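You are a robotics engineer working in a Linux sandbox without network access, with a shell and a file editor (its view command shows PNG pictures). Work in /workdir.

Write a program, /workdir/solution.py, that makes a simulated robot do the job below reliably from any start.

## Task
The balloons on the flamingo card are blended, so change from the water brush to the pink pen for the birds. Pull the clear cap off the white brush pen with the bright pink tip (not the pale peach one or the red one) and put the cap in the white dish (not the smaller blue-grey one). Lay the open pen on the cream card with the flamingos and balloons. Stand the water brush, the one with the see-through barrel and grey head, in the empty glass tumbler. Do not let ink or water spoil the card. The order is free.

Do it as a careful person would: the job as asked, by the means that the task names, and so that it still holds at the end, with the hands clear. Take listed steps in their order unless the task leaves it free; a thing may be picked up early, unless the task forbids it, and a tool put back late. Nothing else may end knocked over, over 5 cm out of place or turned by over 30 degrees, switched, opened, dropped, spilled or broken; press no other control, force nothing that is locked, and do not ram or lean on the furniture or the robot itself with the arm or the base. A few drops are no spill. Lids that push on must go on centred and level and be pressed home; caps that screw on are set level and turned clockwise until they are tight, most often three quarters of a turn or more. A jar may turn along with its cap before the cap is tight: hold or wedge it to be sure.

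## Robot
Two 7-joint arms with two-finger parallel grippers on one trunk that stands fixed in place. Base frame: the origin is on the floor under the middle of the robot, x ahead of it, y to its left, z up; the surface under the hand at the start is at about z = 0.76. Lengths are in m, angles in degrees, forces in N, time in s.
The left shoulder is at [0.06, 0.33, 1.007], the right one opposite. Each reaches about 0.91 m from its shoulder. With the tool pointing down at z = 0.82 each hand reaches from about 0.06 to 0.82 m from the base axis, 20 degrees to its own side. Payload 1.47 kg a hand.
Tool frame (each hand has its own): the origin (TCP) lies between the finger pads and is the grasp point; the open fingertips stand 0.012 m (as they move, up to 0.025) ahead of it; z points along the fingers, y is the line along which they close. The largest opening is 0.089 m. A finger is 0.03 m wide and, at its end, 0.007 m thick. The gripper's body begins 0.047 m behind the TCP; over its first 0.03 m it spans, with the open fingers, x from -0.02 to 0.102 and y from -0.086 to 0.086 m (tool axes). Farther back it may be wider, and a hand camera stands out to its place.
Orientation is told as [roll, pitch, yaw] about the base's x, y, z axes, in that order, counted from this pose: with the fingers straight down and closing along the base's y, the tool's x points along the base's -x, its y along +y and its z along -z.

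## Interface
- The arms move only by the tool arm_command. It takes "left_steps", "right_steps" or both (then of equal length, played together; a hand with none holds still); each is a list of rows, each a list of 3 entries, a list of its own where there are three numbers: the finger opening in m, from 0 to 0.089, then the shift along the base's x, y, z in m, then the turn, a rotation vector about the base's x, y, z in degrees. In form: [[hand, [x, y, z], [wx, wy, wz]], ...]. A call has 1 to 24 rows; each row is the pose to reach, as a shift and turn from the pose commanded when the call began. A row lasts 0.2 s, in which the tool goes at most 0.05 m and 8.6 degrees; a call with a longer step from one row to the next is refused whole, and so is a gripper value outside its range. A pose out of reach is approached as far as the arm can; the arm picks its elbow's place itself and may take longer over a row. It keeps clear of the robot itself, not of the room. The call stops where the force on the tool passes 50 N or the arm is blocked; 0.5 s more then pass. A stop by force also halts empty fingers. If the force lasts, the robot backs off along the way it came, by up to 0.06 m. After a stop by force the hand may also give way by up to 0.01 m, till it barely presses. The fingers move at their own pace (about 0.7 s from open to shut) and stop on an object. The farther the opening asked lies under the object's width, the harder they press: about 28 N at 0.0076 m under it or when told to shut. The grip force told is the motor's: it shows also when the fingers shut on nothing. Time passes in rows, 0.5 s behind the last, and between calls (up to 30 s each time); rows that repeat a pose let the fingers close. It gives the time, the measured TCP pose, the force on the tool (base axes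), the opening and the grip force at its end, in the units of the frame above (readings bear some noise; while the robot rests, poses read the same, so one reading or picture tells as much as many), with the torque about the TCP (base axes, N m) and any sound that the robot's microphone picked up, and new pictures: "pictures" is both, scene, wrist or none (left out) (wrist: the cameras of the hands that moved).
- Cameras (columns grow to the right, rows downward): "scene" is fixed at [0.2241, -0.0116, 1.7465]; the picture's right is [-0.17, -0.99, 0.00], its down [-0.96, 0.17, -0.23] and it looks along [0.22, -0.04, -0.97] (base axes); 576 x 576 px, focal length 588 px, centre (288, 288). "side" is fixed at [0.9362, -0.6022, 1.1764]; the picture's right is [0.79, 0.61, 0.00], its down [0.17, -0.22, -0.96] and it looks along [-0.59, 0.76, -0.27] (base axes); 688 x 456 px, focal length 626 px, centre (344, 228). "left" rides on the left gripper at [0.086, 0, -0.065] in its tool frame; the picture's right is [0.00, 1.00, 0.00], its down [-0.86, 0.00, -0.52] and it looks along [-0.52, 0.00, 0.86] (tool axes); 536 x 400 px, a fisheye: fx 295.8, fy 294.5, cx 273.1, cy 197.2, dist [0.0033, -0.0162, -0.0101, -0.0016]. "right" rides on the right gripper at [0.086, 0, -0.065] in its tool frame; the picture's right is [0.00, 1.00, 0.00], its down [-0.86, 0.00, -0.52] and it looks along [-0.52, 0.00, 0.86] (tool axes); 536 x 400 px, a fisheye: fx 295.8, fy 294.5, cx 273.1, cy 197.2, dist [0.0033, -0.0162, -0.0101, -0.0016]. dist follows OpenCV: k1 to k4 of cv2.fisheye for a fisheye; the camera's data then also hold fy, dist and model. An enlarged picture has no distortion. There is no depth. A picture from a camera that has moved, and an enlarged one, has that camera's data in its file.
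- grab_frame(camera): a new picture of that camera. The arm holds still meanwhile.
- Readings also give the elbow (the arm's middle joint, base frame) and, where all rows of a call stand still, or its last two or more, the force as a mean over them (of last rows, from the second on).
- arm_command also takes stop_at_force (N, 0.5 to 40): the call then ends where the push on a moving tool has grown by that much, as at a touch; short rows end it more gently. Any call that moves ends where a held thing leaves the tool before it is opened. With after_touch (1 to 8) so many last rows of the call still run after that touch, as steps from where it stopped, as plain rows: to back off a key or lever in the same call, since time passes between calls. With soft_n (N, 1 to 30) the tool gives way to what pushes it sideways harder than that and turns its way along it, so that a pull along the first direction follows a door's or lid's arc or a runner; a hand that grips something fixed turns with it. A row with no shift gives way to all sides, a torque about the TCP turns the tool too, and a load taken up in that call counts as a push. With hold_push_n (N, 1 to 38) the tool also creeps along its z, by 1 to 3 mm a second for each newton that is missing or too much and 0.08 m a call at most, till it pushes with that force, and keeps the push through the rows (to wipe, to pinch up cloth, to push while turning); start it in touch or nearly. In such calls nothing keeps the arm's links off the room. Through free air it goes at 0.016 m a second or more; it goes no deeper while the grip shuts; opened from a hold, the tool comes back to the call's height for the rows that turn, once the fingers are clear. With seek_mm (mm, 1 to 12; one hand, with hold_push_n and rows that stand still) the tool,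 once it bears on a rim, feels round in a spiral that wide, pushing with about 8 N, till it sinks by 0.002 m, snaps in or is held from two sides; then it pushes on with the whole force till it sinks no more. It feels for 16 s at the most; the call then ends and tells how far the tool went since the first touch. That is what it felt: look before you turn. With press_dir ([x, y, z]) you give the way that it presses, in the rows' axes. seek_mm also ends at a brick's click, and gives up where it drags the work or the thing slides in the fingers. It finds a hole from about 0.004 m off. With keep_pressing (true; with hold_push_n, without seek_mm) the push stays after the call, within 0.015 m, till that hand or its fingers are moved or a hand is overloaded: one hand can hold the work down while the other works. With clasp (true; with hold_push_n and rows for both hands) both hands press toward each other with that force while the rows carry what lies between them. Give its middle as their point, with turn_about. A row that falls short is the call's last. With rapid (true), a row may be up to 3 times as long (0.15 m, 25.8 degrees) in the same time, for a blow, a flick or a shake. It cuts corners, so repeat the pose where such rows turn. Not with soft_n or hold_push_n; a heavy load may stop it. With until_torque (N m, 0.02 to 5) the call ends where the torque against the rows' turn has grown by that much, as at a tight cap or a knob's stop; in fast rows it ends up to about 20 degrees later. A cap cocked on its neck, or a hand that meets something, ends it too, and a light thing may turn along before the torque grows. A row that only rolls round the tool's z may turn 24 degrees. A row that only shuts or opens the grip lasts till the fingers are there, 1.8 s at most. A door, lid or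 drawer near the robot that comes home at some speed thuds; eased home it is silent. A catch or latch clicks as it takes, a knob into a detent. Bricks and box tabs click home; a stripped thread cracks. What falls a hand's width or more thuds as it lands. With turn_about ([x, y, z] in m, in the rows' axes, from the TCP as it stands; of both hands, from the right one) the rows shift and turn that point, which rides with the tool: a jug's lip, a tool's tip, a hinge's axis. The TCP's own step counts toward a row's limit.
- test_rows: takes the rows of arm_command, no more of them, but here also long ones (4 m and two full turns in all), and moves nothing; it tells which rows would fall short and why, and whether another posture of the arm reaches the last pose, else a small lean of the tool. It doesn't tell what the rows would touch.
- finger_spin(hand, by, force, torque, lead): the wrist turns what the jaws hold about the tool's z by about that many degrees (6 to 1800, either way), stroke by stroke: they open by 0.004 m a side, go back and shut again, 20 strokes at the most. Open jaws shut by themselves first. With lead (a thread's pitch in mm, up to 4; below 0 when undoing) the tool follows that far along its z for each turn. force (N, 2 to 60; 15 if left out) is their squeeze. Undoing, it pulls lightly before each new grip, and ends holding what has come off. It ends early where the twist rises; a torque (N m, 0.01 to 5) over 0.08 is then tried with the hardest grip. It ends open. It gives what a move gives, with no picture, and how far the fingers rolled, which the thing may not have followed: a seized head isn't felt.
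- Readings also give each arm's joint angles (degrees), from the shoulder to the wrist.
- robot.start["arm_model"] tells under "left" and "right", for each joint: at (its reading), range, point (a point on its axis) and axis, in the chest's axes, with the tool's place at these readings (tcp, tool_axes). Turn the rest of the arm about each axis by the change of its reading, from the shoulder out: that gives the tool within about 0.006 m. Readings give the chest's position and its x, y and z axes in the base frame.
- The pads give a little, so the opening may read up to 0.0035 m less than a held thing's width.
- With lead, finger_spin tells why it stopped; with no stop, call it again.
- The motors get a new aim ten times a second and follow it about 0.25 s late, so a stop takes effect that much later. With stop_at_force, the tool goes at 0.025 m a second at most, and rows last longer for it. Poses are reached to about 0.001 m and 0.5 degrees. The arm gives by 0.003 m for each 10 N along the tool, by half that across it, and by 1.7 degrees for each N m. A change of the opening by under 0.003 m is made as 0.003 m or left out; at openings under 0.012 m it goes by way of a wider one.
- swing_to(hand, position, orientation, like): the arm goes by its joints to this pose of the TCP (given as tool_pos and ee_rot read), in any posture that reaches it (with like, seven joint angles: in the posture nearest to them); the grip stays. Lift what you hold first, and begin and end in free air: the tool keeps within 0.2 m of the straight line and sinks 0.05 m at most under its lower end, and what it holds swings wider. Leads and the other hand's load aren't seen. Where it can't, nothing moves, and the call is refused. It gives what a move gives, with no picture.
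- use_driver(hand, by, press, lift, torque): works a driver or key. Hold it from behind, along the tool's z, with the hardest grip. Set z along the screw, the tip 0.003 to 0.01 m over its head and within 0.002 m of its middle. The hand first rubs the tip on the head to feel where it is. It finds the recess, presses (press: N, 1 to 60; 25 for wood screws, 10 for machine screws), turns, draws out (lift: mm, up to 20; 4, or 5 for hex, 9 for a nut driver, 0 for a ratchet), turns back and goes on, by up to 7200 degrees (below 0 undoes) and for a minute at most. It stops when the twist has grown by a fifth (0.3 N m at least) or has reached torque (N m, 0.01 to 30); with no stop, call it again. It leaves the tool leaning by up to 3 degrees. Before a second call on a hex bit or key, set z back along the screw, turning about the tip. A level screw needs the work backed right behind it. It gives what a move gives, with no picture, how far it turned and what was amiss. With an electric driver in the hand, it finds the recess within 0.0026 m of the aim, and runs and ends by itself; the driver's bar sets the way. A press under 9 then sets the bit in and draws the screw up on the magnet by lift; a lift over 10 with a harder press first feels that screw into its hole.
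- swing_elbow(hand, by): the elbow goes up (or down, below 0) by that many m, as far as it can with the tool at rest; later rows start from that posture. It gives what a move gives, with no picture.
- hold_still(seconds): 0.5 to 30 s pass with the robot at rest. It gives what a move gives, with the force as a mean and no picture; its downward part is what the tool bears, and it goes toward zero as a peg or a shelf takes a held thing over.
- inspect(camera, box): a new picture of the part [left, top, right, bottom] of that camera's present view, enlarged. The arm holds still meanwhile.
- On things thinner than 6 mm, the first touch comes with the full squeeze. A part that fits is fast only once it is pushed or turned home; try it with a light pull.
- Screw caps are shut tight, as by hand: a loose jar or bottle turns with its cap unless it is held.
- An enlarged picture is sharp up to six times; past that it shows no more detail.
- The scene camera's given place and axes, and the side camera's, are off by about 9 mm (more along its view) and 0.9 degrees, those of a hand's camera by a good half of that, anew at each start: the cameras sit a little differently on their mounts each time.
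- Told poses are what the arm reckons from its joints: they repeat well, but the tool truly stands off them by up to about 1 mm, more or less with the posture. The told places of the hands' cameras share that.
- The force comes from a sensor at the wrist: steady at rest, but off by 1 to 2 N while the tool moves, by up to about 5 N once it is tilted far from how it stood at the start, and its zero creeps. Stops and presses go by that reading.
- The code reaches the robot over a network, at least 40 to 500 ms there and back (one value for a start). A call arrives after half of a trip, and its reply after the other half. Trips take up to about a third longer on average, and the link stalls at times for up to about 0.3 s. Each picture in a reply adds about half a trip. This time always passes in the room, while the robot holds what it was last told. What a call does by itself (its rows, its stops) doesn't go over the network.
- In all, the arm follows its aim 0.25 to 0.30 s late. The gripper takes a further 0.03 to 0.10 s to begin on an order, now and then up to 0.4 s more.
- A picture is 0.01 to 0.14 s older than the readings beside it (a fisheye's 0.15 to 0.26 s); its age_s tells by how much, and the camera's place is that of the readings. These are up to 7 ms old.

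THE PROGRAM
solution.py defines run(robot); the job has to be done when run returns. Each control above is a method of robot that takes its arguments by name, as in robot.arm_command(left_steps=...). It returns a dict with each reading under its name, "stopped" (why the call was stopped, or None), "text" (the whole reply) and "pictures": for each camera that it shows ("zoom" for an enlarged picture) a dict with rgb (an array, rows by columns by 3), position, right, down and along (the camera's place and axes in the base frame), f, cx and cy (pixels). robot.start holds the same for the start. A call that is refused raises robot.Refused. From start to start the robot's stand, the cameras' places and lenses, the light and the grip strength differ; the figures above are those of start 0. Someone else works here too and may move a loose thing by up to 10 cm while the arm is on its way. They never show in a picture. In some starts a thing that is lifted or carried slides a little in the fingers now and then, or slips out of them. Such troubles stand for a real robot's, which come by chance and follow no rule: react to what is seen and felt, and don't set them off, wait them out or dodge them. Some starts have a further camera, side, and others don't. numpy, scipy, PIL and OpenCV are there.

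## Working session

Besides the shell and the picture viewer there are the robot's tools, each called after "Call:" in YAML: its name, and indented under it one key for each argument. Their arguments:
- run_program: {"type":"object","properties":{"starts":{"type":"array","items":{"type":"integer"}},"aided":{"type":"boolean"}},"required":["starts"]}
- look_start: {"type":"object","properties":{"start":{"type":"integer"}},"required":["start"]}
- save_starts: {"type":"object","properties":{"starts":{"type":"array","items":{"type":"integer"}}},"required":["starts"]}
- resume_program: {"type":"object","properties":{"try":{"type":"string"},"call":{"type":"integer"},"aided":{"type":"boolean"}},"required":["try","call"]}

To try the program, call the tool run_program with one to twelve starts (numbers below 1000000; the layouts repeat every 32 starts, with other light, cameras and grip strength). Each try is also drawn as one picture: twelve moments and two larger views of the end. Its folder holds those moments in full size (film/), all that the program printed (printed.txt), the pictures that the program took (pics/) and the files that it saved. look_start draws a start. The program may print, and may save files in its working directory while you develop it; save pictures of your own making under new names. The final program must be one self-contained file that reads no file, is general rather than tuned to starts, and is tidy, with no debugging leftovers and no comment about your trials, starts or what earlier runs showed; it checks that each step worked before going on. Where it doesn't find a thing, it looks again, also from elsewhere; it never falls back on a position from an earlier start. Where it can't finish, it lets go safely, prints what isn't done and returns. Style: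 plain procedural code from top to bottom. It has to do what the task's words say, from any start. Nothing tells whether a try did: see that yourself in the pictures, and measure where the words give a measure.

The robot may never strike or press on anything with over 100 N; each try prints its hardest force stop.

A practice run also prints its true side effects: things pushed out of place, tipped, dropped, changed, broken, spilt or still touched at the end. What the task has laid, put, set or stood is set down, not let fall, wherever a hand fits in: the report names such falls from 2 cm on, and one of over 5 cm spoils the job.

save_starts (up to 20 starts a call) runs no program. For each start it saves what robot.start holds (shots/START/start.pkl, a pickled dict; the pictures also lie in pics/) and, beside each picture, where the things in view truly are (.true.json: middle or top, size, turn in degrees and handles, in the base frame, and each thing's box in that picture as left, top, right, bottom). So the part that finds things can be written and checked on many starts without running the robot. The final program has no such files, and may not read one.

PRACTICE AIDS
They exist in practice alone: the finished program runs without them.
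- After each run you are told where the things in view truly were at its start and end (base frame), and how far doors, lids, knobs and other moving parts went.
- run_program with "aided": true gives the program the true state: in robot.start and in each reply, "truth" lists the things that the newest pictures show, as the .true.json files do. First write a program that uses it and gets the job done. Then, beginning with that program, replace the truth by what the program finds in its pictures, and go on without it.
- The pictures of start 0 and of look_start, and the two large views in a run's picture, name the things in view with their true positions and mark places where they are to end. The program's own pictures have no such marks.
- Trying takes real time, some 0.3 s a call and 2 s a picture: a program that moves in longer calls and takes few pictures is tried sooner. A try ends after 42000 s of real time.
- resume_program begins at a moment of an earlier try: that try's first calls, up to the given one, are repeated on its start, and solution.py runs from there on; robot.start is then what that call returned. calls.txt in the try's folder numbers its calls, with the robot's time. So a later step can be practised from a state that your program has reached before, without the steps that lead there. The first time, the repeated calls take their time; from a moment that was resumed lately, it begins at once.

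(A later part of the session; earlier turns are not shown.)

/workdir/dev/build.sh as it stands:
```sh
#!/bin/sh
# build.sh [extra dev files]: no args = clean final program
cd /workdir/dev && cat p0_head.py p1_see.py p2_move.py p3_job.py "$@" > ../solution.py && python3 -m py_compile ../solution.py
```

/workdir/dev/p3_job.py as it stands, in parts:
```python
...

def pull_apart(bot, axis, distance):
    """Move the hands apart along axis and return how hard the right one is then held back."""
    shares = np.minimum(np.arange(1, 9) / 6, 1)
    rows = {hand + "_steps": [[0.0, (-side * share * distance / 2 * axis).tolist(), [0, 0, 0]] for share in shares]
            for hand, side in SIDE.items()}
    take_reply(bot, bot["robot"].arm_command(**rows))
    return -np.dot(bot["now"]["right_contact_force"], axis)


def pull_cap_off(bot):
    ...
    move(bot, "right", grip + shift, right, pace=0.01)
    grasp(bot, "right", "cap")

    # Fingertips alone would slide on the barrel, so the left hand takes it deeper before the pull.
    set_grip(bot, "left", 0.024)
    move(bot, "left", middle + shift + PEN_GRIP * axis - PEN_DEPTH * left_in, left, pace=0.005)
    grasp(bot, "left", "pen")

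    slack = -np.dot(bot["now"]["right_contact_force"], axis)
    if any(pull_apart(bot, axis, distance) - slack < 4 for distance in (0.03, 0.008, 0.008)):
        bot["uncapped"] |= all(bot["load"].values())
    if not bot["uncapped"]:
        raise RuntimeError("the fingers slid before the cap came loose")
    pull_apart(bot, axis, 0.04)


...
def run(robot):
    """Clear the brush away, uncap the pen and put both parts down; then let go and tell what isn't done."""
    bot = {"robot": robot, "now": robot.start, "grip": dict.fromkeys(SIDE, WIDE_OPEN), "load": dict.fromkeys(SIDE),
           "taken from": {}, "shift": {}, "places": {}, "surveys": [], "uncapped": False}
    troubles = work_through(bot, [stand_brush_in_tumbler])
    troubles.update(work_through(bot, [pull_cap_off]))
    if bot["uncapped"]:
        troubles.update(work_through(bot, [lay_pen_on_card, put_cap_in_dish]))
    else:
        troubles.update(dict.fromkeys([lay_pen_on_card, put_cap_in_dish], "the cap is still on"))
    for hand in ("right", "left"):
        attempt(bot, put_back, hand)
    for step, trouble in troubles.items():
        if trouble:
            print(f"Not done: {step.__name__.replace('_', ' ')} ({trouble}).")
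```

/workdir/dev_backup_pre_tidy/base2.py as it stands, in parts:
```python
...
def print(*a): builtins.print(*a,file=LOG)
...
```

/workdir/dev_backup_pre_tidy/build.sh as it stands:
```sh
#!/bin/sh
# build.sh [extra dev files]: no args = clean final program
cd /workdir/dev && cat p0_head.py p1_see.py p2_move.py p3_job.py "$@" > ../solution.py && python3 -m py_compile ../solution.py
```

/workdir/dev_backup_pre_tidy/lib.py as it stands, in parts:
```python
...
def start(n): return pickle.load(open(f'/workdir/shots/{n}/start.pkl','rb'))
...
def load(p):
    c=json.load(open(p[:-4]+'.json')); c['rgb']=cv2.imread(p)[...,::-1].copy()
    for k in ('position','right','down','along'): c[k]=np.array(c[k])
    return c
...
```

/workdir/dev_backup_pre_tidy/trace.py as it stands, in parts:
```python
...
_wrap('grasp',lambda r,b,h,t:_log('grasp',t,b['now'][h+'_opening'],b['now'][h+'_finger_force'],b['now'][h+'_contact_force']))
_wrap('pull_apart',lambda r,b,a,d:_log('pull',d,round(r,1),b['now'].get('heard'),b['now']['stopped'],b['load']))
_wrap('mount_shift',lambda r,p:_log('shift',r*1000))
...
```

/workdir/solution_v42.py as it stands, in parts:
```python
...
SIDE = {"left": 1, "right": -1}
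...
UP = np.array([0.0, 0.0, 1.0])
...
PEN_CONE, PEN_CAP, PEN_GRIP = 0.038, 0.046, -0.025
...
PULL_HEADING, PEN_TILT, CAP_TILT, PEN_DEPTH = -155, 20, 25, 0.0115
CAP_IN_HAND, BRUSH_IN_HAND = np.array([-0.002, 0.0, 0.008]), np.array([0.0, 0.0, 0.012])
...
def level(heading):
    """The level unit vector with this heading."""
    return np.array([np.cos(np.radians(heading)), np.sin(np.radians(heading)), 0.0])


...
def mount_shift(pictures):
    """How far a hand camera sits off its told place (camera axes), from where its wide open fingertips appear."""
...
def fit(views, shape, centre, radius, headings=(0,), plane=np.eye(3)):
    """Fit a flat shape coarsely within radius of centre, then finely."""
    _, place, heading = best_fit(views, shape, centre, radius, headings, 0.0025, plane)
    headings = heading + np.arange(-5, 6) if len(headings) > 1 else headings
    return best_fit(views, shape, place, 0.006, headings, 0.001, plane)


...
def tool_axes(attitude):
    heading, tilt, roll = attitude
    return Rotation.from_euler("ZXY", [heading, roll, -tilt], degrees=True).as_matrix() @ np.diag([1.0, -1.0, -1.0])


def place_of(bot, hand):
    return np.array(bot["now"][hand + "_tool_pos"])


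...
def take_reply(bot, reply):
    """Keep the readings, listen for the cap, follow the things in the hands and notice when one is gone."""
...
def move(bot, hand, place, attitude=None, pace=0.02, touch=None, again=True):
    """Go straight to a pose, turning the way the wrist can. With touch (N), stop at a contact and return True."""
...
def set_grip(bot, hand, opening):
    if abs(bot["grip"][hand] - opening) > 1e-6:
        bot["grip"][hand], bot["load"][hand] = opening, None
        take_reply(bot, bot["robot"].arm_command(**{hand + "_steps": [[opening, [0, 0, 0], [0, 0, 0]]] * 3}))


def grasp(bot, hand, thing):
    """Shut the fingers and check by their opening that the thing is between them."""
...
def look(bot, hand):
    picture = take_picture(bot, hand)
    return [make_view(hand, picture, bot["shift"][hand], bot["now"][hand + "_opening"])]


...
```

View /workdir/view/s205.png

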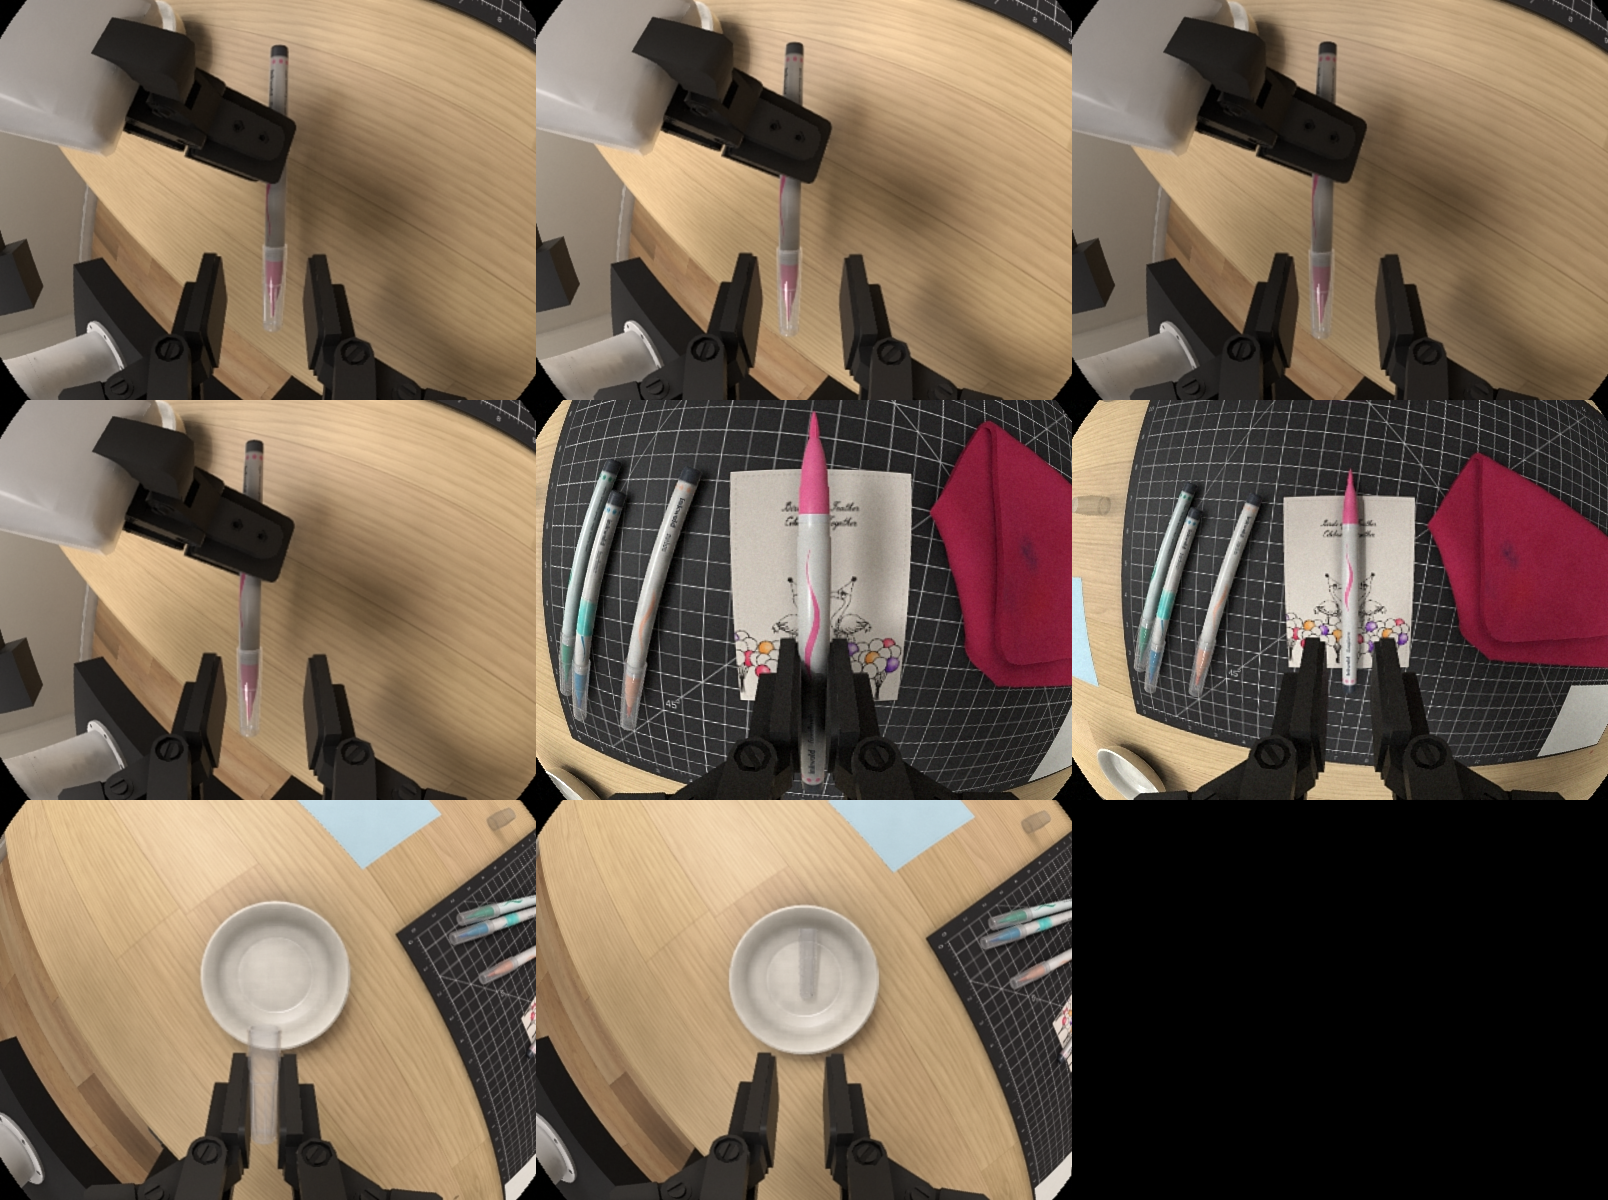

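```bash
cd /workdir && echo "--- x_pull"; cat dev/x_pull.py | head -60; echo "--- x_sh110"; cat dev/x_sh110.py; python3 - <<'EOF'
from PIL import Image
names=[("076_right",275,285),("102_right",253,290),("127_right",250,293),("151_right",249,290)]
im=Image.new("RGB",(4*300,720))
for i,(n,x,y) in enumerate(names):
    im.paste(Image.open(f"runs/042_start205/pics/{n}.png").crop((x-25,y-60,x+25,y+60)).resize((300,720),Image.BICUBIC),(300*i,0))
im.save("view/s205z.png")
EOF
```

```text
--- x_pull


def run(robot):
    np.set_printoptions(suppress=True, precision=3)
    bot = {"robot": robot, "now": robot.start, "grip": dict.fromkeys(SIDE, 0.0), "load": {"left":"pen","right":"cap"},
           "shift": SHIFTS, "places": {}, "surveys": 0, "uncapped": False, "taken from": {}}
    axis=level(PULL_HEADING); y=np.cross(UP,axis); Z=np.zeros(3)
    att={'left':(PULL_HEADING, PEN_TILT, 30),'right':(PULL_HEADING + 180, CAP_TILT, 30)}
    IN = {h:tool_axes((a[0], 0, a[2]))[:, 2] for h,a in att.items()}
    home={h:place_of(bot,h) for h in SIDE}
    f0=np.array(robot.start["right_contact_force"])
    def both(d,side=0,bl=0,br=0,n=1):
        us=[(i+1)/n for i in range(n)]+[1]
        r=robot.arm_command(left_steps=[[0,list(-u*(d*axis+side*y)/2000),list(u*bl*IN['left'])] for u in us],right_steps=[[0,list(u*(d*axis+side*y)/2000),list(u*br*IN['right'])] for u in us])
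        take_reply(bot,r); f=np.array(r["right_contact_force"])-f0
        return '%.1f/%.0f(%.1f,%.1f)%s'%(-f@axis,f@y,r['left_opening']*1000,r['right_opening']*1000,r.get('heard') or '')
    def test(tag,steps):
        out=[]
        for s in steps:
            out.append(both(*s))
            if bot['uncapped']: break
        print(tag,*out); return bot['uncapped']
    def reset():
        set_grip(bot,'right',0.035)
        for h in SIDE: move(bot,h,home[h],att[h],pace=0.005)
        move(bot,'right',home['right']-0.04*IN['right'],att['right'])
        middle=home['right']+tool_axes(att['right'])@CAP_IN_HAND-PEN_CAP*axis
        plane = np.array([axis, IN['left']])
        score, seen, turn = fit(look(bot, "right"), pen_tip_shape, middle, 0.035, range(-18, 19, 6), plane)
        shift = seen + PEN_CONE * (level(turn)[:2] @ plane - axis) - middle
        print('  left slid',round(shift@axis*1000,1),round(shift@IN['left']*1000,1))
        move(bot,'right',home['right']+shift,att['right'],pace=0.01); grasp(bot,'right','cap')
        set_grip(bot,'left',0.024); move(bot,'right',home['right'],att['right'],pace=0.005); grasp(bot,'left','pen')
    for tag,steps in TESTS:
        if test(tag,steps): return
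        reset()
TESTS=[('bend',[(15,),(0,0,7,-7,2),(5,),(5,),(5,),(5,),(5,)]),
       ('bend-',[(15,),(0,0,-7,7,2),(5,),(5,),(5,),(5,),(5,)]),
       ('S',[(15,),(0,0,7,7,2),(5,),(5,),(5,),(5,),(5,)]),
       ('side',[(15,),(0,14,0,0,2),(5,),(5,),(5,),(5,),(5,)]),
       ('bend+jerk',[(18,),(22,0,8,-8)])]
--- x_sh110


SHIFTS={k:np.array(v) for k,v in {'left': [0.0023772173400825407, 0.005539195157746506, 0.006478755427523606], 'right': [0.000674255249608703, 0.0002920997693363367, 0.004540456122225753]}.items()}
```

View /workdir/view/s205z.png

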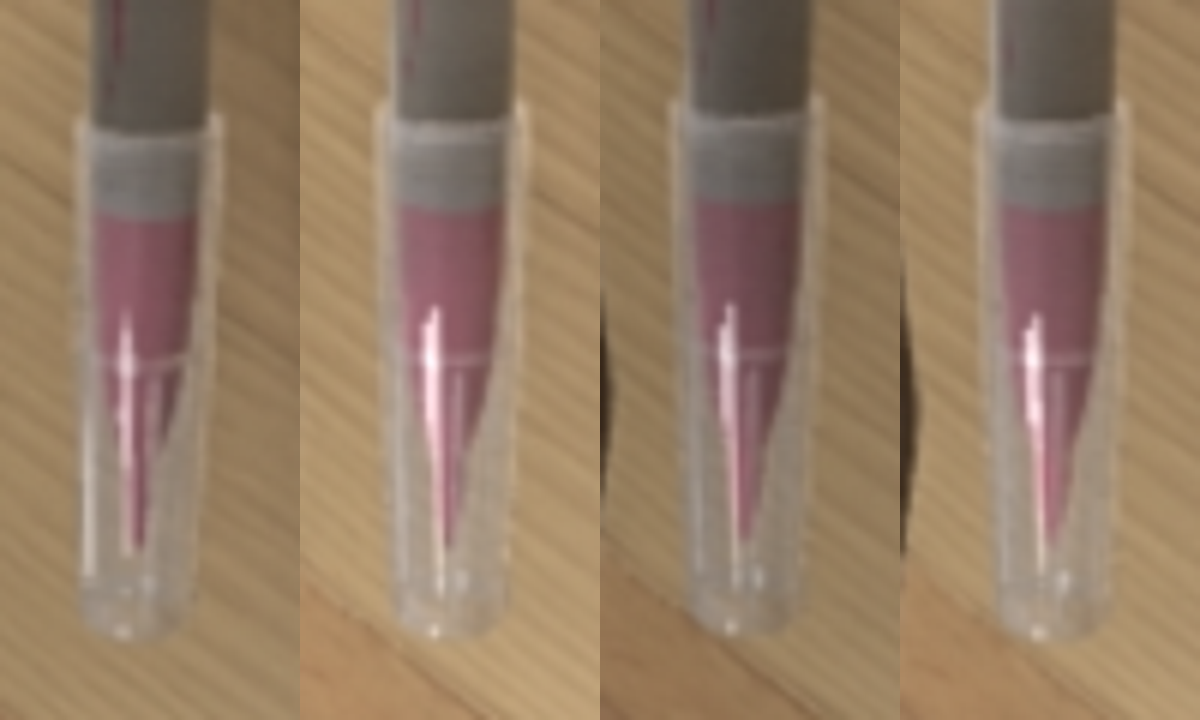

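```bash
cd /workdir
python3 - <<'EOF'
import json, numpy as np, importlib.util
from PIL import Image
spec=importlib.util.spec_from_file_location("s","solution_v42.py"); s=importlib.util.module_from_spec(spec); spec.loader.exec_module(s)
out={}
for hand,ns in (("left",["003","007","010"]),("right",["014","017","021"])):
    ps=[]
    for n in ns:
        d=json.load(open(f"runs/042_start205/pics/{n}_{hand}.json")); d["rgb"]=np.array(Image.open(f"runs/042_start205/pics/{n}_{hand}.png").convert("RGB")); ps.append(d)
    out[hand]=s.mount_shift(ps).tolist()
print(out)
open("dev/x_sh205.py","w").write(f"\n\nSHIFTS={{k:np.array(v) for k,v in {out}.items()}}\n")
EOF
cat > dev/x_p205.py <<'EOF'


def run(robot):
    np.set_printoptions(suppress=True, precision=3)
    bot = {"robot": robot, "now": robot.start, "grip": dict.fromkeys(SIDE, 0.0), "load": {"left":"pen","right":"cap"},
           "shift": SHIFTS, "places": {}, "surveys": 0, "uncapped": False, "taken from": {}}
    axis=level(PULL_HEADING); y=np.cross(UP,axis)
    att={'left':(PULL_HEADING, PEN_TILT, 30),'right':(PULL_HEADING + 180, CAP_TILT, 30)}
    IN = {h:tool_axes((a[0], 0, a[2]))[:, 2] for h,a in att.items()}
    home={h:place_of(bot,h) for h in SIDE}
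    middle0=home['right']+tool_axes(att['right'])@CAP_IN_HAND-PEN_CAP*axis
    f0=np.array(robot.start["right_contact_force"])
    print('grip',robot.start['left_finger_force'],robot.start['right_finger_force'],robot.start['left_opening'],robot.start['right_opening'],f0)
    def both(d,side=0,bl=0,br=0,n=1):
        us=[(i+1)/n for i in range(n)]+[1,1]
        r=robot.arm_command(left_steps=[[0,list(-u*(d*axis+side*y)/2000),list(u*bl*IN['left'])] for u in us],right_steps=[[0,list(u*(d*axis+side*y)/2000),list(u*br*IN['right'])] for u in us])
        take_reply(bot,r); f=np.array(r["right_contact_force"])-f0
        return '%.1f/%.0f(%.1f,%.1f)%s'%(-f@axis,f@y,r['left_opening']*1000,r['right_opening']*1000,r.get('heard') or '')
    def test(tag,steps):
        out=[]
        for s in steps:
            out.append(both(*s))
            if bot['uncapped']: break
        print(tag,*out); return bot['uncapped']
    def reset(along=PEN_CAP,deeper=0,tilt=CAP_TILT):
        set_grip(bot,'right',0.035)
        for h in SIDE: move(bot,h,home[h],att[h],pace=0.005)
        move(bot,'right',home['right']-0.04*IN['right'],att['right'])
        plane = np.array([axis, IN['left']])
        score, seen, turn = fit(look(bot, "right"), pen_tip_shape, middle0, 0.035, range(-18, 19, 6), plane)
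        shift = seen + PEN_CONE * (level(turn)[:2] @ plane - axis) - middle0
        print('  left slid',round(shift@axis*1000,1),round(shift@IN['left']*1000,1))
        a=(att['right'][0],tilt,30)
        g=middle0+along*axis-tool_axes(a)@CAP_IN_HAND+deeper*IN['right']
        move(bot,'right',g+shift,a,pace=0.01); grasp(bot,'right','cap')
        set_grip(bot,'left',0.024); move(bot,'right',g,a,pace=0.005); grasp(bot,'left','pen')
    for how,steps in TESTS:
        if how is not None: reset(*how)
        if test(str(how),steps): return
ST=[(15,0,0,0,3)]+[(4,)]*7
EOF
cat > dev/x_tests.py <<'EOF'
TESTS=[(None,ST),((.054,0),ST),((.046,.012),ST),((.046,0,10),ST),((.038,0),ST),((.030,0),ST)]
EOF
dev/build.sh x_sh205.py x_p205.py x_tests.py
```

```text
{'left': [-0.0016195682258726251, 0.0018027192153127162, 0.011422020468513178], 'right': [0.00419982653311481, -0.007481369962322054, -0.005098282061167979]}
```

Call:
resume_program:
  try: "042_start205"
  call: 66
  aided: true

```text
start 205: the program ran to its end; ended at 134 s after 7 calls; force stops 0; side effects: pen foxglove is still touched; pen foxglove/cap is still touched; picture: runs/043_start205/film.png
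truly, at the start (base frame, m): foxglove brush pen middle [0.434, 0.144, 0.765], turned -90.0 degrees; flamingo card middle [0.769, 0.102, 0.765], its own corners [[0.707, 0.135, 0.765], [0.718, 0.054, 0.765], [0.83, 0.069, 0.765], [0.819, 0.15, 0.765]], 100% lying open; water brush middle [0.665, -0.005, 0.813], turned -90.0 degrees; tumbler middle [0.525, -0.09, 0.806], turned -90.0 degrees; pen cap middle [0.38, 0.155, 0.766], turned -90.0 degrees; bead dish middle [0.525, 0.31, 0.776], turned -90.0 degrees; brush head middle [0.665, -0.005, 0.881], turned -90.0 degrees; blank white card middle [0.667, -0.166, 0.765], its own corners [[0.625, -0.222, 0.765], [0.707, -0.223, 0.765], [0.709, -0.11, 0.765], [0.627, -0.109, 0.765]], 100% lying open; sponge middle [0.68, -0.325, 0.776]; pen cap middle [0.686, 0.246, 0.771], turned -105.0 degrees; pen cap middle [0.696, 0.2, 0.771], turned -103.0 degrees; pen cap middle [0.703, 0.254, 0.771], turned 72.0 degrees
truly, at the end (base frame, m): foxglove brush pen middle [0.503, 0.146, 0.798], turned 116.0 degrees; flamingo card middle [0.769, 0.102, 0.765], its own corners [[0.707, 0.135, 0.765], [0.718, 0.054, 0.765], [0.83, 0.069, 0.765], [0.819, 0.15, 0.765]], 100% lying open; water brush middle [0.521, -0.09, 0.82], turned -90.0 degrees; tumbler middle [0.525, -0.09, 0.806], turned -90.0 degrees; pen cap middle [0.425, 0.111, 0.798], turned 112.0 degrees; bead dish middle [0.525, 0.31, 0.776], turned -90.0 degrees; pen cap middle [0.696, 0.2, 0.771], turned -103.0 degrees; pen cap middle [0.686, 0.246, 0.771], turned -105.0 degrees; pen cap middle [0.703, 0.254, 0.771], turned 72.0 degrees; brush head middle [0.521, -0.09, 0.888], turned -90.0 degrees; harbour brush pen middle [0.738, 0.23, 0.77], turned -105.0 degrees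; melon brush pen middle [0.749, 0.186, 0.77], turned -103.0 degrees; lagoon brush pen middle [0.756, 0.238, 0.77], turned 72.0 degrees; blue card middle [0.685, 0.385, 0.76], its own corners [[0.626, 0.422, 0.76], [0.631, 0.34, 0.76], [0.744, 0.348, 0.76], [0.739, 0.43, 0.76]], 100% lying open; glass craft mat middle [0.8, 0.029, 0.762], turned -90.0 degrees; water brush cap middle [0.81, 0.315, 0.78], turned -90.0 degrees
truly, parts that move: embossing folder turns from 0 (shut) to 104 (open) degrees: -0 at the start, -0 to -0 on the way, -0 at the end; press bed slides from 0 (shut) to 235 (open) mm: 0 at the start, 0 to 0 on the way, 0 at the end
grip 23.3 23.4 0.01 0.0124 [ 0.  -0.2 -0.3]
None 12.5/-1(10.0,12.4) 14.7/-1(10.0,12.4) 17.5/-1(10.0,12.4) 20.1/-2(10.0,12.4) 18.2/-1(10.0,12.4) 20.7/-1(10.0,12.4) -0.0/-1(10.0,12.4)pop
```

```bash
cd /workdir
python3 - <<'EOF'
s=open("dev/x_p205.py").read()
s=s.replace("left_steps=[[0,","left_steps=[[G['left'],").replace("right_steps=[[0,","right_steps=[[G['right'],")
s=s.replace("    def both(","    G={'left':0,'right':0}\n    def both(")
s=s.replace("return '%.1f/%.0f(%.1f,%.1f)%s'%(-f@axis,f@y,r['left_opening']*1000,r['right_opening']*1000,r.get('heard') or '')","return '%.1f%s'%(-f@axis,r.get('heard') or '')")
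s=s.replace("def reset(along=PEN_CAP,deeper=0,tilt=CAP_TILT):","def reset(under,along=PEN_CAP,deeper=0,tilt=CAP_TILT):")
s=s.replace("print('  left slid',round(shift@axis*1000,1),round(shift@IN['left']*1000,1))","print('  L',round(shift@axis*1000))")
s=s.replace("move(bot,'right',g+shift,a,pace=0.01); grasp(bot,'right','cap')","G.update(left=.01-under,right=.0124-under); move(bot,'right',g+shift,a,pace=0.01); set_grip(bot,'right',G['right'])")
s=s.replace("move(bot,'right',g,a,pace=0.005); grasp(bot,'left','pen')","move(bot,'right',g,a,pace=0.005); set_grip(bot,'left',G['left'])")
s=s.replace("print(tag,*out);","print(tag,'g%.1f'%bot['now']['right_finger_force'],*out,'o%.1f'%(bot['now']['right_opening']*1000),end='');")
s=s.replace("for how,steps in TESTS:","for tag,how,steps in TESTS:").replace("test(str(how),steps)","test(tag,steps)")
open("dev/x_p205.py","w").write(s)
EOF
cat > dev/x_tests.py <<'EOF'
P=(18,0,0,0,3)
TAC={'steps':[P]+[(4,)]*5,'jerk':[P,(20,)],'jerk0':[(38,)],'slow':[P,(10,0,0,0,20),(10,0,0,0,20)],
 'wig':[P,(4,0,8,-8),(4,0,-8,8),(4,0,-8,8),(4,0,8,-8),(4,0,8,-8)],
 'side':[P,(4,20),(4,-20),(4,-20),(4,20),(4,20)],
 'bent':[(0,0,12,-12,3),P]+[(4,)]*5}
TESTS=[(k,(u,),v) for u in (.004,.006) for k,v in TAC.items()]
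EOF
dev/build.sh x_sh205.py x_p205.py x_tests.py
```

```text
(no output)
```

Call:
resume_program:
  try: "042_start205"
  call: 66
  aided: true

```text
start 205: the program ran to its end; ended at 369 s after 159 calls; force stops 0; side effects: pen foxglove is still touched; pen foxglove/cap is still touched; picture: runs/044_start205/film.png
truly, at the start (base frame, m): foxglove brush pen middle [0.434, 0.144, 0.765], turned -90.0 degrees; flamingo card middle [0.769, 0.102, 0.765], its own corners [[0.707, 0.135, 0.765], [0.718, 0.054, 0.765], [0.83, 0.069, 0.765], [0.819, 0.15, 0.765]], 100% lying open; water brush middle [0.665, -0.005, 0.813], turned -90.0 degrees; tumbler middle [0.525, -0.09, 0.806], turned -90.0 degrees; pen cap middle [0.38, 0.155, 0.766], turned -90.0 degrees; bead dish middle [0.525, 0.31, 0.776], turned -90.0 degrees; brush head middle [0.665, -0.005, 0.881], turned -90.0 degrees; blank white card middle [0.667, -0.166, 0.765], its own corners [[0.625, -0.222, 0.765], [0.707, -0.223, 0.765], [0.709, -0.11, 0.765], [0.627, -0.109, 0.765]], 100% lying open; sponge middle [0.68, -0.325, 0.776]; pen cap middle [0.686, 0.246, 0.771], turned -105.0 degrees; pen cap middle [0.696, 0.2, 0.771], turned -103.0 degrees; pen cap middle [0.703, 0.254, 0.771], turned 72.0 degrees
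truly, at the end (base frame, m): foxglove brush pen middle [0.504, 0.146, 0.797], turned 119.0 degrees; flamingo card middle [0.769, 0.102, 0.765], its own corners [[0.707, 0.135, 0.765], [0.718, 0.054, 0.765], [0.83, 0.069, 0.765], [0.819, 0.15, 0.765]], 100% lying open; water brush middle [0.521, -0.09, 0.82], turned -90.0 degrees; tumbler middle [0.525, -0.09, 0.806], turned -90.0 degrees; pen cap middle [0.424, 0.111, 0.798], turned 105.0 degrees; bead dish middle [0.525, 0.31, 0.776], turned -90.0 degrees; pen cap middle [0.696, 0.2, 0.771], turned -103.0 degrees; pen cap middle [0.686, 0.246, 0.771], turned -105.0 degrees; pen cap middle [0.703, 0.254, 0.771], turned 72.0 degrees; brush head middle [0.521, -0.09, 0.888], turned -90.0 degrees; harbour brush pen middle [0.738, 0.23, 0.77], turned -105.0 degrees; melon brush pen middle [0.749, 0.186, 0.77], turned -103.0 degrees; lagoon brush pen middle [0.756, 0.238, 0.77], turned 72.0 degrees; blue card middle [0.685, 0.385, 0.76], its own corners [[0.626, 0.422, 0.76], [0.631, 0.34, 0.76], [0.744, 0.348, 0.76], [0.739, 0.43, 0.76]], 100% lying open; glass craft mat middle [0.8, 0.029, 0.762], turned -90.0 degrees; water brush cap middle [0.81, 0.315, 0.78], turned -90.0 degrees
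grip 23.3 23.4 0.01 0.0124 [ 0.  -0.2 -0.3]
  L 1
steps g23.0 13.3 15.9 14.8 8.1 11.1 14.1 o12.0  L 0
jerk g18.0 14.2 14.3 o12.0  L 2
jerk0 g18.0 14.9 o12.0  L 1
slow g18.1 14.3 13.8 14.6 o12.0  L 1
wig g19.7 13.9 11.3 10.2 9.3 12.6 11.9 o12.7  L 10
side g22.5 12.9 11.7 13.0 13.7 7.6 12.0 o11.2  L 1
bent g23.1 0.6 12.5 12.9 13.3 13.6 13.5 13.9 o13.7  L 21
steps g23.1 12.7 15.5 14.8 17.6 14.5 18.3 o11.2  L 1
jerk g19.3 14.3 17.0 o11.2  L 2
jerk0 g19.6 -0.1pop o11.5
```

```bash
cd /workdir
cat > dev/x_tests.py <<'EOF'
TESTS=[('j%d u%g'%(d,u*1000),(u,),[(d,)]) for u in (.003,.004,.005,.0055,.006,.007,.01) for d in (30,38,46)]
EOF
dev/build.sh x_sh205.py x_p205.py x_tests.py
```

```text
(no output)
```

Call:
resume_program:
  try: "042_start205"
  call: 66
  aided: true

```text
start 205: the program ran to its end; ended at 297 s after 115 calls; force stops 0; side effects: pen foxglove is still touched; pen foxglove/cap is still touched; picture: runs/045_start205/film.png
truly, at the start (base frame, m): foxglove brush pen middle [0.434, 0.144, 0.765], turned -90.0 degrees; flamingo card middle [0.769, 0.102, 0.765], its own corners [[0.707, 0.135, 0.765], [0.718, 0.054, 0.765], [0.83, 0.069, 0.765], [0.819, 0.15, 0.765]], 100% lying open; water brush middle [0.665, -0.005, 0.813], turned -90.0 degrees; tumbler middle [0.525, -0.09, 0.806], turned -90.0 degrees; pen cap middle [0.38, 0.155, 0.766], turned -90.0 degrees; bead dish middle [0.525, 0.31, 0.776], turned -90.0 degrees; brush head middle [0.665, -0.005, 0.881], turned -90.0 degrees; blank white card middle [0.667, -0.166, 0.765], its own corners [[0.625, -0.222, 0.765], [0.707, -0.223, 0.765], [0.709, -0.11, 0.765], [0.627, -0.109, 0.765]], 100% lying open; sponge middle [0.68, -0.325, 0.776]; pen cap middle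 [0.686, 0.246, 0.771], turned -105.0 degrees; pen cap middle [0.696, 0.2, 0.771], turned -103.0 degrees; pen cap middle [0.703, 0.254, 0.771], turned 72.0 degrees
truly, at the end (base frame, m): foxglove brush pen middle [0.506, 0.147, 0.797], turned 119.0 degrees; flamingo card middle [0.769, 0.102, 0.765], its own corners [[0.707, 0.135, 0.765], [0.718, 0.054, 0.765], [0.83, 0.069, 0.765], [0.819, 0.15, 0.765]], 100% lying open; water brush middle [0.521, -0.09, 0.82], turned -90.0 degrees; tumbler middle [0.525, -0.09, 0.806], turned -90.0 degrees; pen cap middle [0.422, 0.109, 0.797], turned 113.0 degrees; bead dish middle [0.525, 0.31, 0.776], turned -90.0 degrees; pen cap middle [0.696, 0.2, 0.771], turned -103.0 degrees; pen cap middle [0.686, 0.246, 0.771], turned -105.0 degrees; pen cap middle [0.703, 0.254, 0.771], turned 72.0 degrees; brush head middle [0.521, -0.09, 0.888], turned -90.0 degrees; harbour brush pen middle [0.738, 0.23, 0.77], turned -105.0 degrees; melon brush pen middle [0.749, 0.186, 0.77], turned -103.0 degrees; lagoon brush pen middle [0.756, 0.238, 0.77], turned 72.0 degrees; blue card middle [0.685, 0.385, 0.76], its own corners [[0.626, 0.422, 0.76], [0.631, 0.34, 0.76], [0.744, 0.348, 0.76], [0.739, 0.43, 0.76]], 100% lying open; glass craft mat middle [0.8, 0.029, 0.762], turned -90.0 degrees; water brush cap middle [0.81, 0.315, 0.78], turned -90.0 degrees
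grip 23.3 23.4 0.01 0.0124 [ 0.  -0.2 -0.3]
  L 1
j30 u3 g18.3 13.8 o12.4  L 1
j38 u3 g16.8 12.9 o12.0  L 2
j46 u3 g23.0 4.4 o11.2  L 5
j30 u4 g17.4 13.5 o12.4  L 2
j38 u4 g23.1 7.2 o11.5  L 1
j46 u4 g17.9 16.2 o12.0  L 5
j30 u5 g18.9 15.5 o12.4  L 1
j38 u5 g17.8 14.7 o12.0  L 1
j46 u5 g18.0 0.2pop o12.4
```

```bash
cd /workdir
cat > dev/x_tests.py <<'EOF'
TESTS=[('j%d u%g'%(d,u*1000),(u,),[(d,)]) for u in (.002,.003,.004,.005,.006,.01) for d in (52,58)]
EOF
dev/build.sh x_sh205.py x_p205.py x_tests.py
```

```text
(no output)
```

Call:
resume_program:
  try: "042_start205"
  call: 66
  aided: true

```text
start 205: the program ran to its end; ended at 161 s after 25 calls; force stops 0; side effects: pen foxglove is still touched; pen foxglove/cap is still touched; picture: runs/046_start205/film.png
truly, at the start (base frame, m): foxglove brush pen middle [0.434, 0.144, 0.765], turned -90.0 degrees; flamingo card middle [0.769, 0.102, 0.765], its own corners [[0.707, 0.135, 0.765], [0.718, 0.054, 0.765], [0.83, 0.069, 0.765], [0.819, 0.15, 0.765]], 100% lying open; water brush middle [0.665, -0.005, 0.813], turned -90.0 degrees; tumbler middle [0.525, -0.09, 0.806], turned -90.0 degrees; pen cap middle [0.38, 0.155, 0.766], turned -90.0 degrees; bead dish middle [0.525, 0.31, 0.776], turned -90.0 degrees; brush head middle [0.665, -0.005, 0.881], turned -90.0 degrees; blank white card middle [0.667, -0.166, 0.765], its own corners [[0.625, -0.222, 0.765], [0.707, -0.223, 0.765], [0.709, -0.11, 0.765], [0.627, -0.109, 0.765]], 100% lying open; sponge middle [0.68, -0.325, 0.776]; pen cap middle [0.686, 0.246, 0.771], turned -105.0 degrees; pen cap middle [0.696, 0.2, 0.771], turned -103.0 degrees; pen cap middle [0.703, 0.254, 0.771], turned 72.0 degrees
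truly, at the end (base frame, m): foxglove brush pen middle [0.505, 0.146, 0.798], turned 119.0 degrees; flamingo card middle [0.769, 0.102, 0.765], its own corners [[0.707, 0.135, 0.765], [0.718, 0.054, 0.765], [0.83, 0.069, 0.765], [0.819, 0.15, 0.765]], 100% lying open; water brush middle [0.521, -0.09, 0.82], turned -90.0 degrees; tumbler middle [0.525, -0.09, 0.806], turned -90.0 degrees; pen cap middle [0.422, 0.109, 0.796], turned 117.0 degrees; bead dish middle [0.525, 0.31, 0.776], turned -90.0 degrees; pen cap middle [0.696, 0.2, 0.771], turned -103.0 degrees; pen cap middle [0.686, 0.246, 0.771], turned -105.0 degrees; pen cap middle [0.703, 0.254, 0.771], turned 72.0 degrees; harbour brush pen middle [0.738, 0.23, 0.77], turned -105.0 degrees; melon brush pen middle [0.749, 0.186, 0.77], turned -103.0 degrees; brush head middle [0.521, -0.09, 0.888], turned -90.0 degrees; lagoon brush pen middle [0.756, 0.238, 0.77], turned 72.0 degrees; blue card middle [0.685, 0.385, 0.76], its own corners [[0.626, 0.422, 0.76], [0.631, 0.34, 0.76], [0.744, 0.348, 0.76], [0.739, 0.43, 0.76]], 100% lying open; glass craft mat middle [0.8, 0.029, 0.762], turned -90.0 degrees; water brush cap middle [0.81, 0.315, 0.78], turned -90.0 degrees
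grip 23.3 23.4 0.01 0.0124 [ 0.  -0.2 -0.3]
  L 1
j52 u2 g20.9 12.1 o11.5  L 7
j58 u2 g19.9 -0.1pop o12.0
```

```bash
cd /workdir
python3 - <<'EOF'
def sub(path, old, new):
    s = open(path).read()
    assert s.count(old) == 1, (path, old, s.count(old))
    open(path, "w").write(s.replace(old, new))
sub("dev/p3_job.py", '''def pull_apart(bot, axis, distance):
    """Move the hands apart along axis and return how hard the right one is then held back."""
    shares = np.minimum(np.arange(1, 9) / 6, 1)
''', '''def pull_apart(bot, axis, distance, count):
    """Move the hands apart along axis within count rows and return how hard the right one is then held back."""
    shares = np.minimum(np.arange(1, count + 3) / count, 1)
''')
sub("dev/p3_job.py", '''    slack = -np.dot(bot["now"]["right_contact_force"], axis)
    if any(pull_apart(bot, axis, distance) - slack < 4 for distance in (0.03, 0.008, 0.008)):
        bot["uncapped"] |= all(bot["load"].values())
    if not bot["uncapped"]:
        raise RuntimeError("the fingers slid before the cap came loose")
    pull_apart(bot, axis, 0.04)
''', '''    # The first pull is steady; a cap that holds out gets a short tug, a brisker one each time.
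    pulls = [(0.04 + 0.006 * bot["pulls"], 1)] if bot["pulls"] else [(0.03, 6), (0.008, 6), (0.008, 6)]
    bot["pulls"] += 1
    slack = -np.dot(bot["now"]["right_contact_force"], axis)
    loose = any(pull_apart(bot, axis, *pull) - slack < 4 or bot["uncapped"] for pull in pulls)
    if loose and pull_apart(bot, axis, 0.04, 6) - slack < 4:
        bot["uncapped"] |= all(bot["load"].values())
    if not bot["uncapped"]:
        raise RuntimeError("the fingers slid before the cap came loose")
''')
sub("dev/p3_job.py", '''"surveys": [], "uncapped": False}''', '''"surveys": [], "pulls": 0, "uncapped": False}''')
EOF
sed -i "s/_wrap('pull_apart',lambda r,b,a,d:_log('pull',d,/_wrap('pull_apart',lambda r,b,a,d,n:_log('pull',d,n,/" dev/trace.py
dev/build.sh trace.py
```

```text
(no output)
```

Call:
run_program:
  starts: [205,110]
  aided: true

```text
start 205: the program ran to its end; ended at 187 s after 100 calls; force stops 0; side effects: none; picture: runs/047_start205/film.png
truly, at the start (base frame, m): foxglove brush pen middle [0.434, 0.144, 0.765], turned -90.0 degrees; flamingo card middle [0.769, 0.102, 0.765], its own corners [[0.707, 0.135, 0.765], [0.718, 0.054, 0.765], [0.83, 0.069, 0.765], [0.819, 0.15, 0.765]], 100% lying open; water brush middle [0.665, -0.005, 0.813], turned -90.0 degrees; tumbler middle [0.525, -0.09, 0.806], turned -90.0 degrees; pen cap middle [0.38, 0.155, 0.766], turned -90.0 degrees; bead dish middle [0.525, 0.31, 0.776], turned -90.0 degrees; brush head middle [0.665, -0.005, 0.881], turned -90.0 degrees; blank white card middle [0.667, -0.166, 0.765], its own corners [[0.625, -0.222, 0.765], [0.707, -0.223, 0.765], [0.709, -0.11, 0.765], [0.627, -0.109, 0.765]], 100% lying open; sponge middle [0.68, -0.325, 0.776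]; pen cap middle [0.686, 0.246, 0.771], turned -105.0 degrees; pen cap middle [0.696, 0.2, 0.771], turned -103.0 degrees; pen cap middle [0.703, 0.254, 0.771], turned 72.0 degrees
truly, at the end (base frame, m): foxglove brush pen middle [0.772, 0.102, 0.77], turned -178.0 degrees; flamingo card middle [0.769, 0.102, 0.765], its own corners [[0.707, 0.135, 0.765], [0.718, 0.054, 0.765], [0.831, 0.069, 0.765], [0.819, 0.15, 0.765]], 100% lying open; water brush middle [0.524, -0.09, 0.82], turned -90.0 degrees; tumbler middle [0.525, -0.09, 0.806], turned -90.0 degrees; gift box lid middle [0.685, 0.53, 0.788], turned -94.0 degrees; gift box middle [0.685, 0.53, 0.776], turned -94.0 degrees; pen cap middle [0.529, 0.315, 0.772], turned 146.0 degrees; bead dish middle [0.525, 0.31, 0.776], turned -90.0 degrees; blue card middle [0.685, 0.385, 0.76], its own corners [[0.626, 0.422, 0.76], [0.631, 0.34, 0.76], [0.744, 0.348, 0.76], [0.739, 0.43, 0.76]], 100% lying open; sponge middle [0.68, -0.325, 0.776]; embossing folder middle [0.821, -0.6, 0.813], turned to -0.0 degrees (shut 0.0, open 104.0); press bed middle [0.825, -0.6, 0.807], slid to 0.0 (shut 0.0, open 0.235)
truly, parts that move: embossing folder turns from 0 (shut) to 104 (open) degrees: -0 at the start, -0 to -0 on the way, -0 at the end; press bed slides from 0 (shut) to 235 (open) mm: 0 at the start, 0 to 0 on the way, 0 at the end

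start 110: the program ran to its end; ended at 307 s after 157 calls; force stops 0; side effects: none; picture: runs/047_start110/film.png
truly, at the start (base frame, m): foxglove brush pen middle [0.434, 0.094, 0.765], turned -90.0 degrees; flamingo card middle [0.769, 0.052, 0.765], its own corners [[0.707, 0.085, 0.765], [0.718, 0.003, 0.765], [0.83, 0.019, 0.765], [0.819, 0.1, 0.765]], 100% lying open; water brush middle [0.665, -0.055, 0.813], turned -90.0 degrees; tumbler middle [0.525, -0.14, 0.806], turned -90.0 degrees; brush head middle [0.665, -0.055, 0.881], turned -90.0 degrees; pen cap middle [0.38, 0.105, 0.766], turned -90.0 degrees; bead dish middle [0.525, 0.26, 0.776], turned -90.0 degrees; blank white card middle [0.667, -0.216, 0.765], its own corners [[0.625, -0.272, 0.765], [0.707, -0.273, 0.765], [0.709, -0.16, 0.765], [0.627, -0.159, 0.765]], 100% lying open; sponge middle [0.68, -0.375, 0.776]
truly, at the end (base frame, m): foxglove brush pen middle [0.773, 0.052, 0.77], turned -175.0 degrees; flamingo card middle [0.769, 0.052, 0.765], its own corners [[0.707, 0.085, 0.765], [0.718, 0.003, 0.765], [0.83, 0.019, 0.765], [0.819, 0.1, 0.765]], 100% lying open; water brush middle [0.524, -0.141, 0.82], turned -90.0 degrees; tumbler middle [0.525, -0.14, 0.806], turned -90.0 degrees; gift box lid middle [0.685, 0.48, 0.788], turned -94.0 degrees; gift box middle [0.685, 0.48, 0.776], turned -94.0 degrees; sponge middle [0.68, -0.375, 0.776]; pen cap middle [0.531, 0.271, 0.776], turned 152.0 degrees; bead dish middle [0.525, 0.26, 0.776], turned -90.0 degrees; blue card middle [0.685, 0.335, 0.76], its own corners [[0.626, 0.372, 0.76], [0.631, 0.29, 0.76], [0.744, 0.298, 0.76], [0.739, 0.38, 0.76]], 100% lying open; brush head middle [0.524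, -0.141, 0.888], turned -90.0 degrees; rubber stamp middle [0.805, 0.56, 0.772], turned -86.0 degrees
['the fingers slid before the cap came loose', 'the fingers slid before the cap came loose', 'the fingers slid before the cap came loose']
```

```bash
cd /workdir; grep -E "pull|grasp|!!|call|uneven" runs/047_start110/log.txt | cut -c1-170; echo; grep -E "pull" runs/047_start205/log.txt | cut -c1-170
```

```text
49.5 grasp brush 0.0144 21.2 [0.1, 1.2, -0.1]
73.1 == stand_brush_in_tumbler None call 38
79.0 == clear_hands None call 40
107.7 grasp pen 0.0097 21.1 [0.0, 0.4, 0.3]
125.1 grasp cap 0.0125 20.7 [1.0, 0.0, -0.7]
130.1 grasp pen 0.0101 21.5 [-1.0, 2.1, 0.7]
132.5 pull 0.03 6 15.6 None None {'left': 'pen', 'right': 'cap'}
135.1 pull 0.008 6 20.2 None None {'left': 'pen', 'right': 'cap'}
137.6 pull 0.008 6 20.3 None None {'left': 'pen', 'right': 'cap'}
137.6 == pull_cap_off the fingers slid before the cap came loose call 69
137.6 == clear_hands None call 69
164.7 grasp cap 0.0125 20.7 [1.1, -0.2, -0.6]
169.6 grasp pen 0.0101 21.3 [0.3, 1.2, 0.3]
171.1 pull 0.046 1 17.1 None None {'left': 'pen', 'right': 'cap'}
171.1 == pull_cap_off the fingers slid before the cap came loose call 88
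171.1 == clear_hands None call 88
201.1 grasp cap 0.0125 21.0 [1.2, -1.7, -0.8]
206.0 grasp pen 0.0101 21.2 [-0.6, 2.7, 0.1]
207.4 pull 0.052000000000000005 1 16.8 None None {'left': 'pen', 'right': 'cap'}
207.4 == pull_cap_off the fingers slid before the cap came loose call 107
207.4 == clear_hands None call 107
235.9 grasp cap 0.0125 20.8 [2.1, -1.8, -0.9]
240.7 grasp pen 0.0101 21.1 [-0.3, 2.3, 0.2]
240.7   call 126 pop None 0.0101 0.0121
242.2 pull 0.058 1 0.7 pop None {'left': 'pen', 'right': 'cap'}
244.6 pull 0.04 6 0.8 None None {'left': 'pen', 'right': 'cap'}
244.6 == pull_cap_off None call 127
244.6 == clear_hands None call 127
268.0 == lay_pen_on_card None call 139
275.6 == clear_hands None call 141
300.5 fit uneven 1 0.047
300.5 == put_cap_in_dish None call 155
306.7 == clear_hands None call 157
306.7 == put_back None call 157
306.7 == put_back None call 157

124.7 pull 0.03 6 18.1 None None {'left': 'pen', 'right': 'cap'}
127.0 pull 0.008 6 15.7 None None {'left': 'pen', 'right': 'cap'}
129.3 pull 0.008 6 -0.4 pop None {'left': 'pen', 'right': 'cap'}
131.7 pull 0.04 6 -0.4 None None {'left': 'pen', 'right': 'cap'}
131.7 == pull_cap_off None call 70
```

```bash
cd /workdir && grep shift runs/047_start110/log.txt; python3 - <<'EOF'
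s=open("dev/x_p205.py").read()
s=s.replace("""        if test(tag,steps): return
""","""        if test(tag,steps):
            if not all(bot['load'].values()): print(' LOST',bot['load']); return
            sep=((place_of(bot,'right')-home['right'])-(place_of(bot,'left')-home['left']))@axis*1000
            g=gap(); print(' slid %.0f'%(sep-g),end='')
            both(-g+2,0,0,0,10); both(-30,0,0,0,4); g=gap()
            if g>0.8: both(22,0,0,0,3); both(-45); g=gap()
            print(' regap %.1f'%g,end=''); both(18,0,0,0,3); bot['uncapped']=False
            if g>1.2: return
""")
s=s.replace("    def test(","""    def gap():
        T=robot.grab_frame(camera='right')['truth']; T=T if isinstance(T,list) else list(T.values())[0]
        P=lambda t:np.array(t.get('middle') or t.get('position'))
        pen=[P(t) for t in T if 'foxglove' in t['name']][0]
        return min(np.linalg.norm(P(t)-pen) for t in T if t['name']=='pen cap')*1000-55
    def test(""")
open("dev/x_p110.py","w").write(s)
EOF
ls runs/047_start110/pics | head -3; f=$(ls shots/*/pics/*.true.json 2>/dev/null | head -1); echo $f; head -c 400 $f; grep -n "truth" dev/base2.py | head -5
cat > dev/x_tests.py <<'EOF'
TESTS=[('j%d'%d,(.01,),[(d,)]) for d in (58,52,64,58,64,70,52,58,64,70)]
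EOF
dev/build.sh x_sh110.py x_p110.py x_tests.py
```

```text
10.3 shift [2.577 5.42  6.924]
21.6 shift [0.674 0.292 4.54 ]
000_left.json
000_left.png
000_right.json
shots/0/pics/000_left.true.json
{"time_s": 0.0, "things": [{"name": "foxglove brush pen", "centre": [0.384, 0.094, 0.765], "size": [0.01, 0.01, 0.145], "yaw": -90.0, "tilt": 89, "foot_top_z": [0.759, 0.772], "box": [227, 67, 246, 160]}, {"name": "flamingo card", "centre": [0.719, 0.052, 0.765], "corners": [[0.78, 0.019, 0.765], [0.769, 0.1, 0.765], [0.657, 0.085, 0.765], [0.668, 0.003, 0.765]], "top_z": 0.765, "own_corners": [[057:def truth(tag='',show=()):
58:    tr=S['r']['truth']
```

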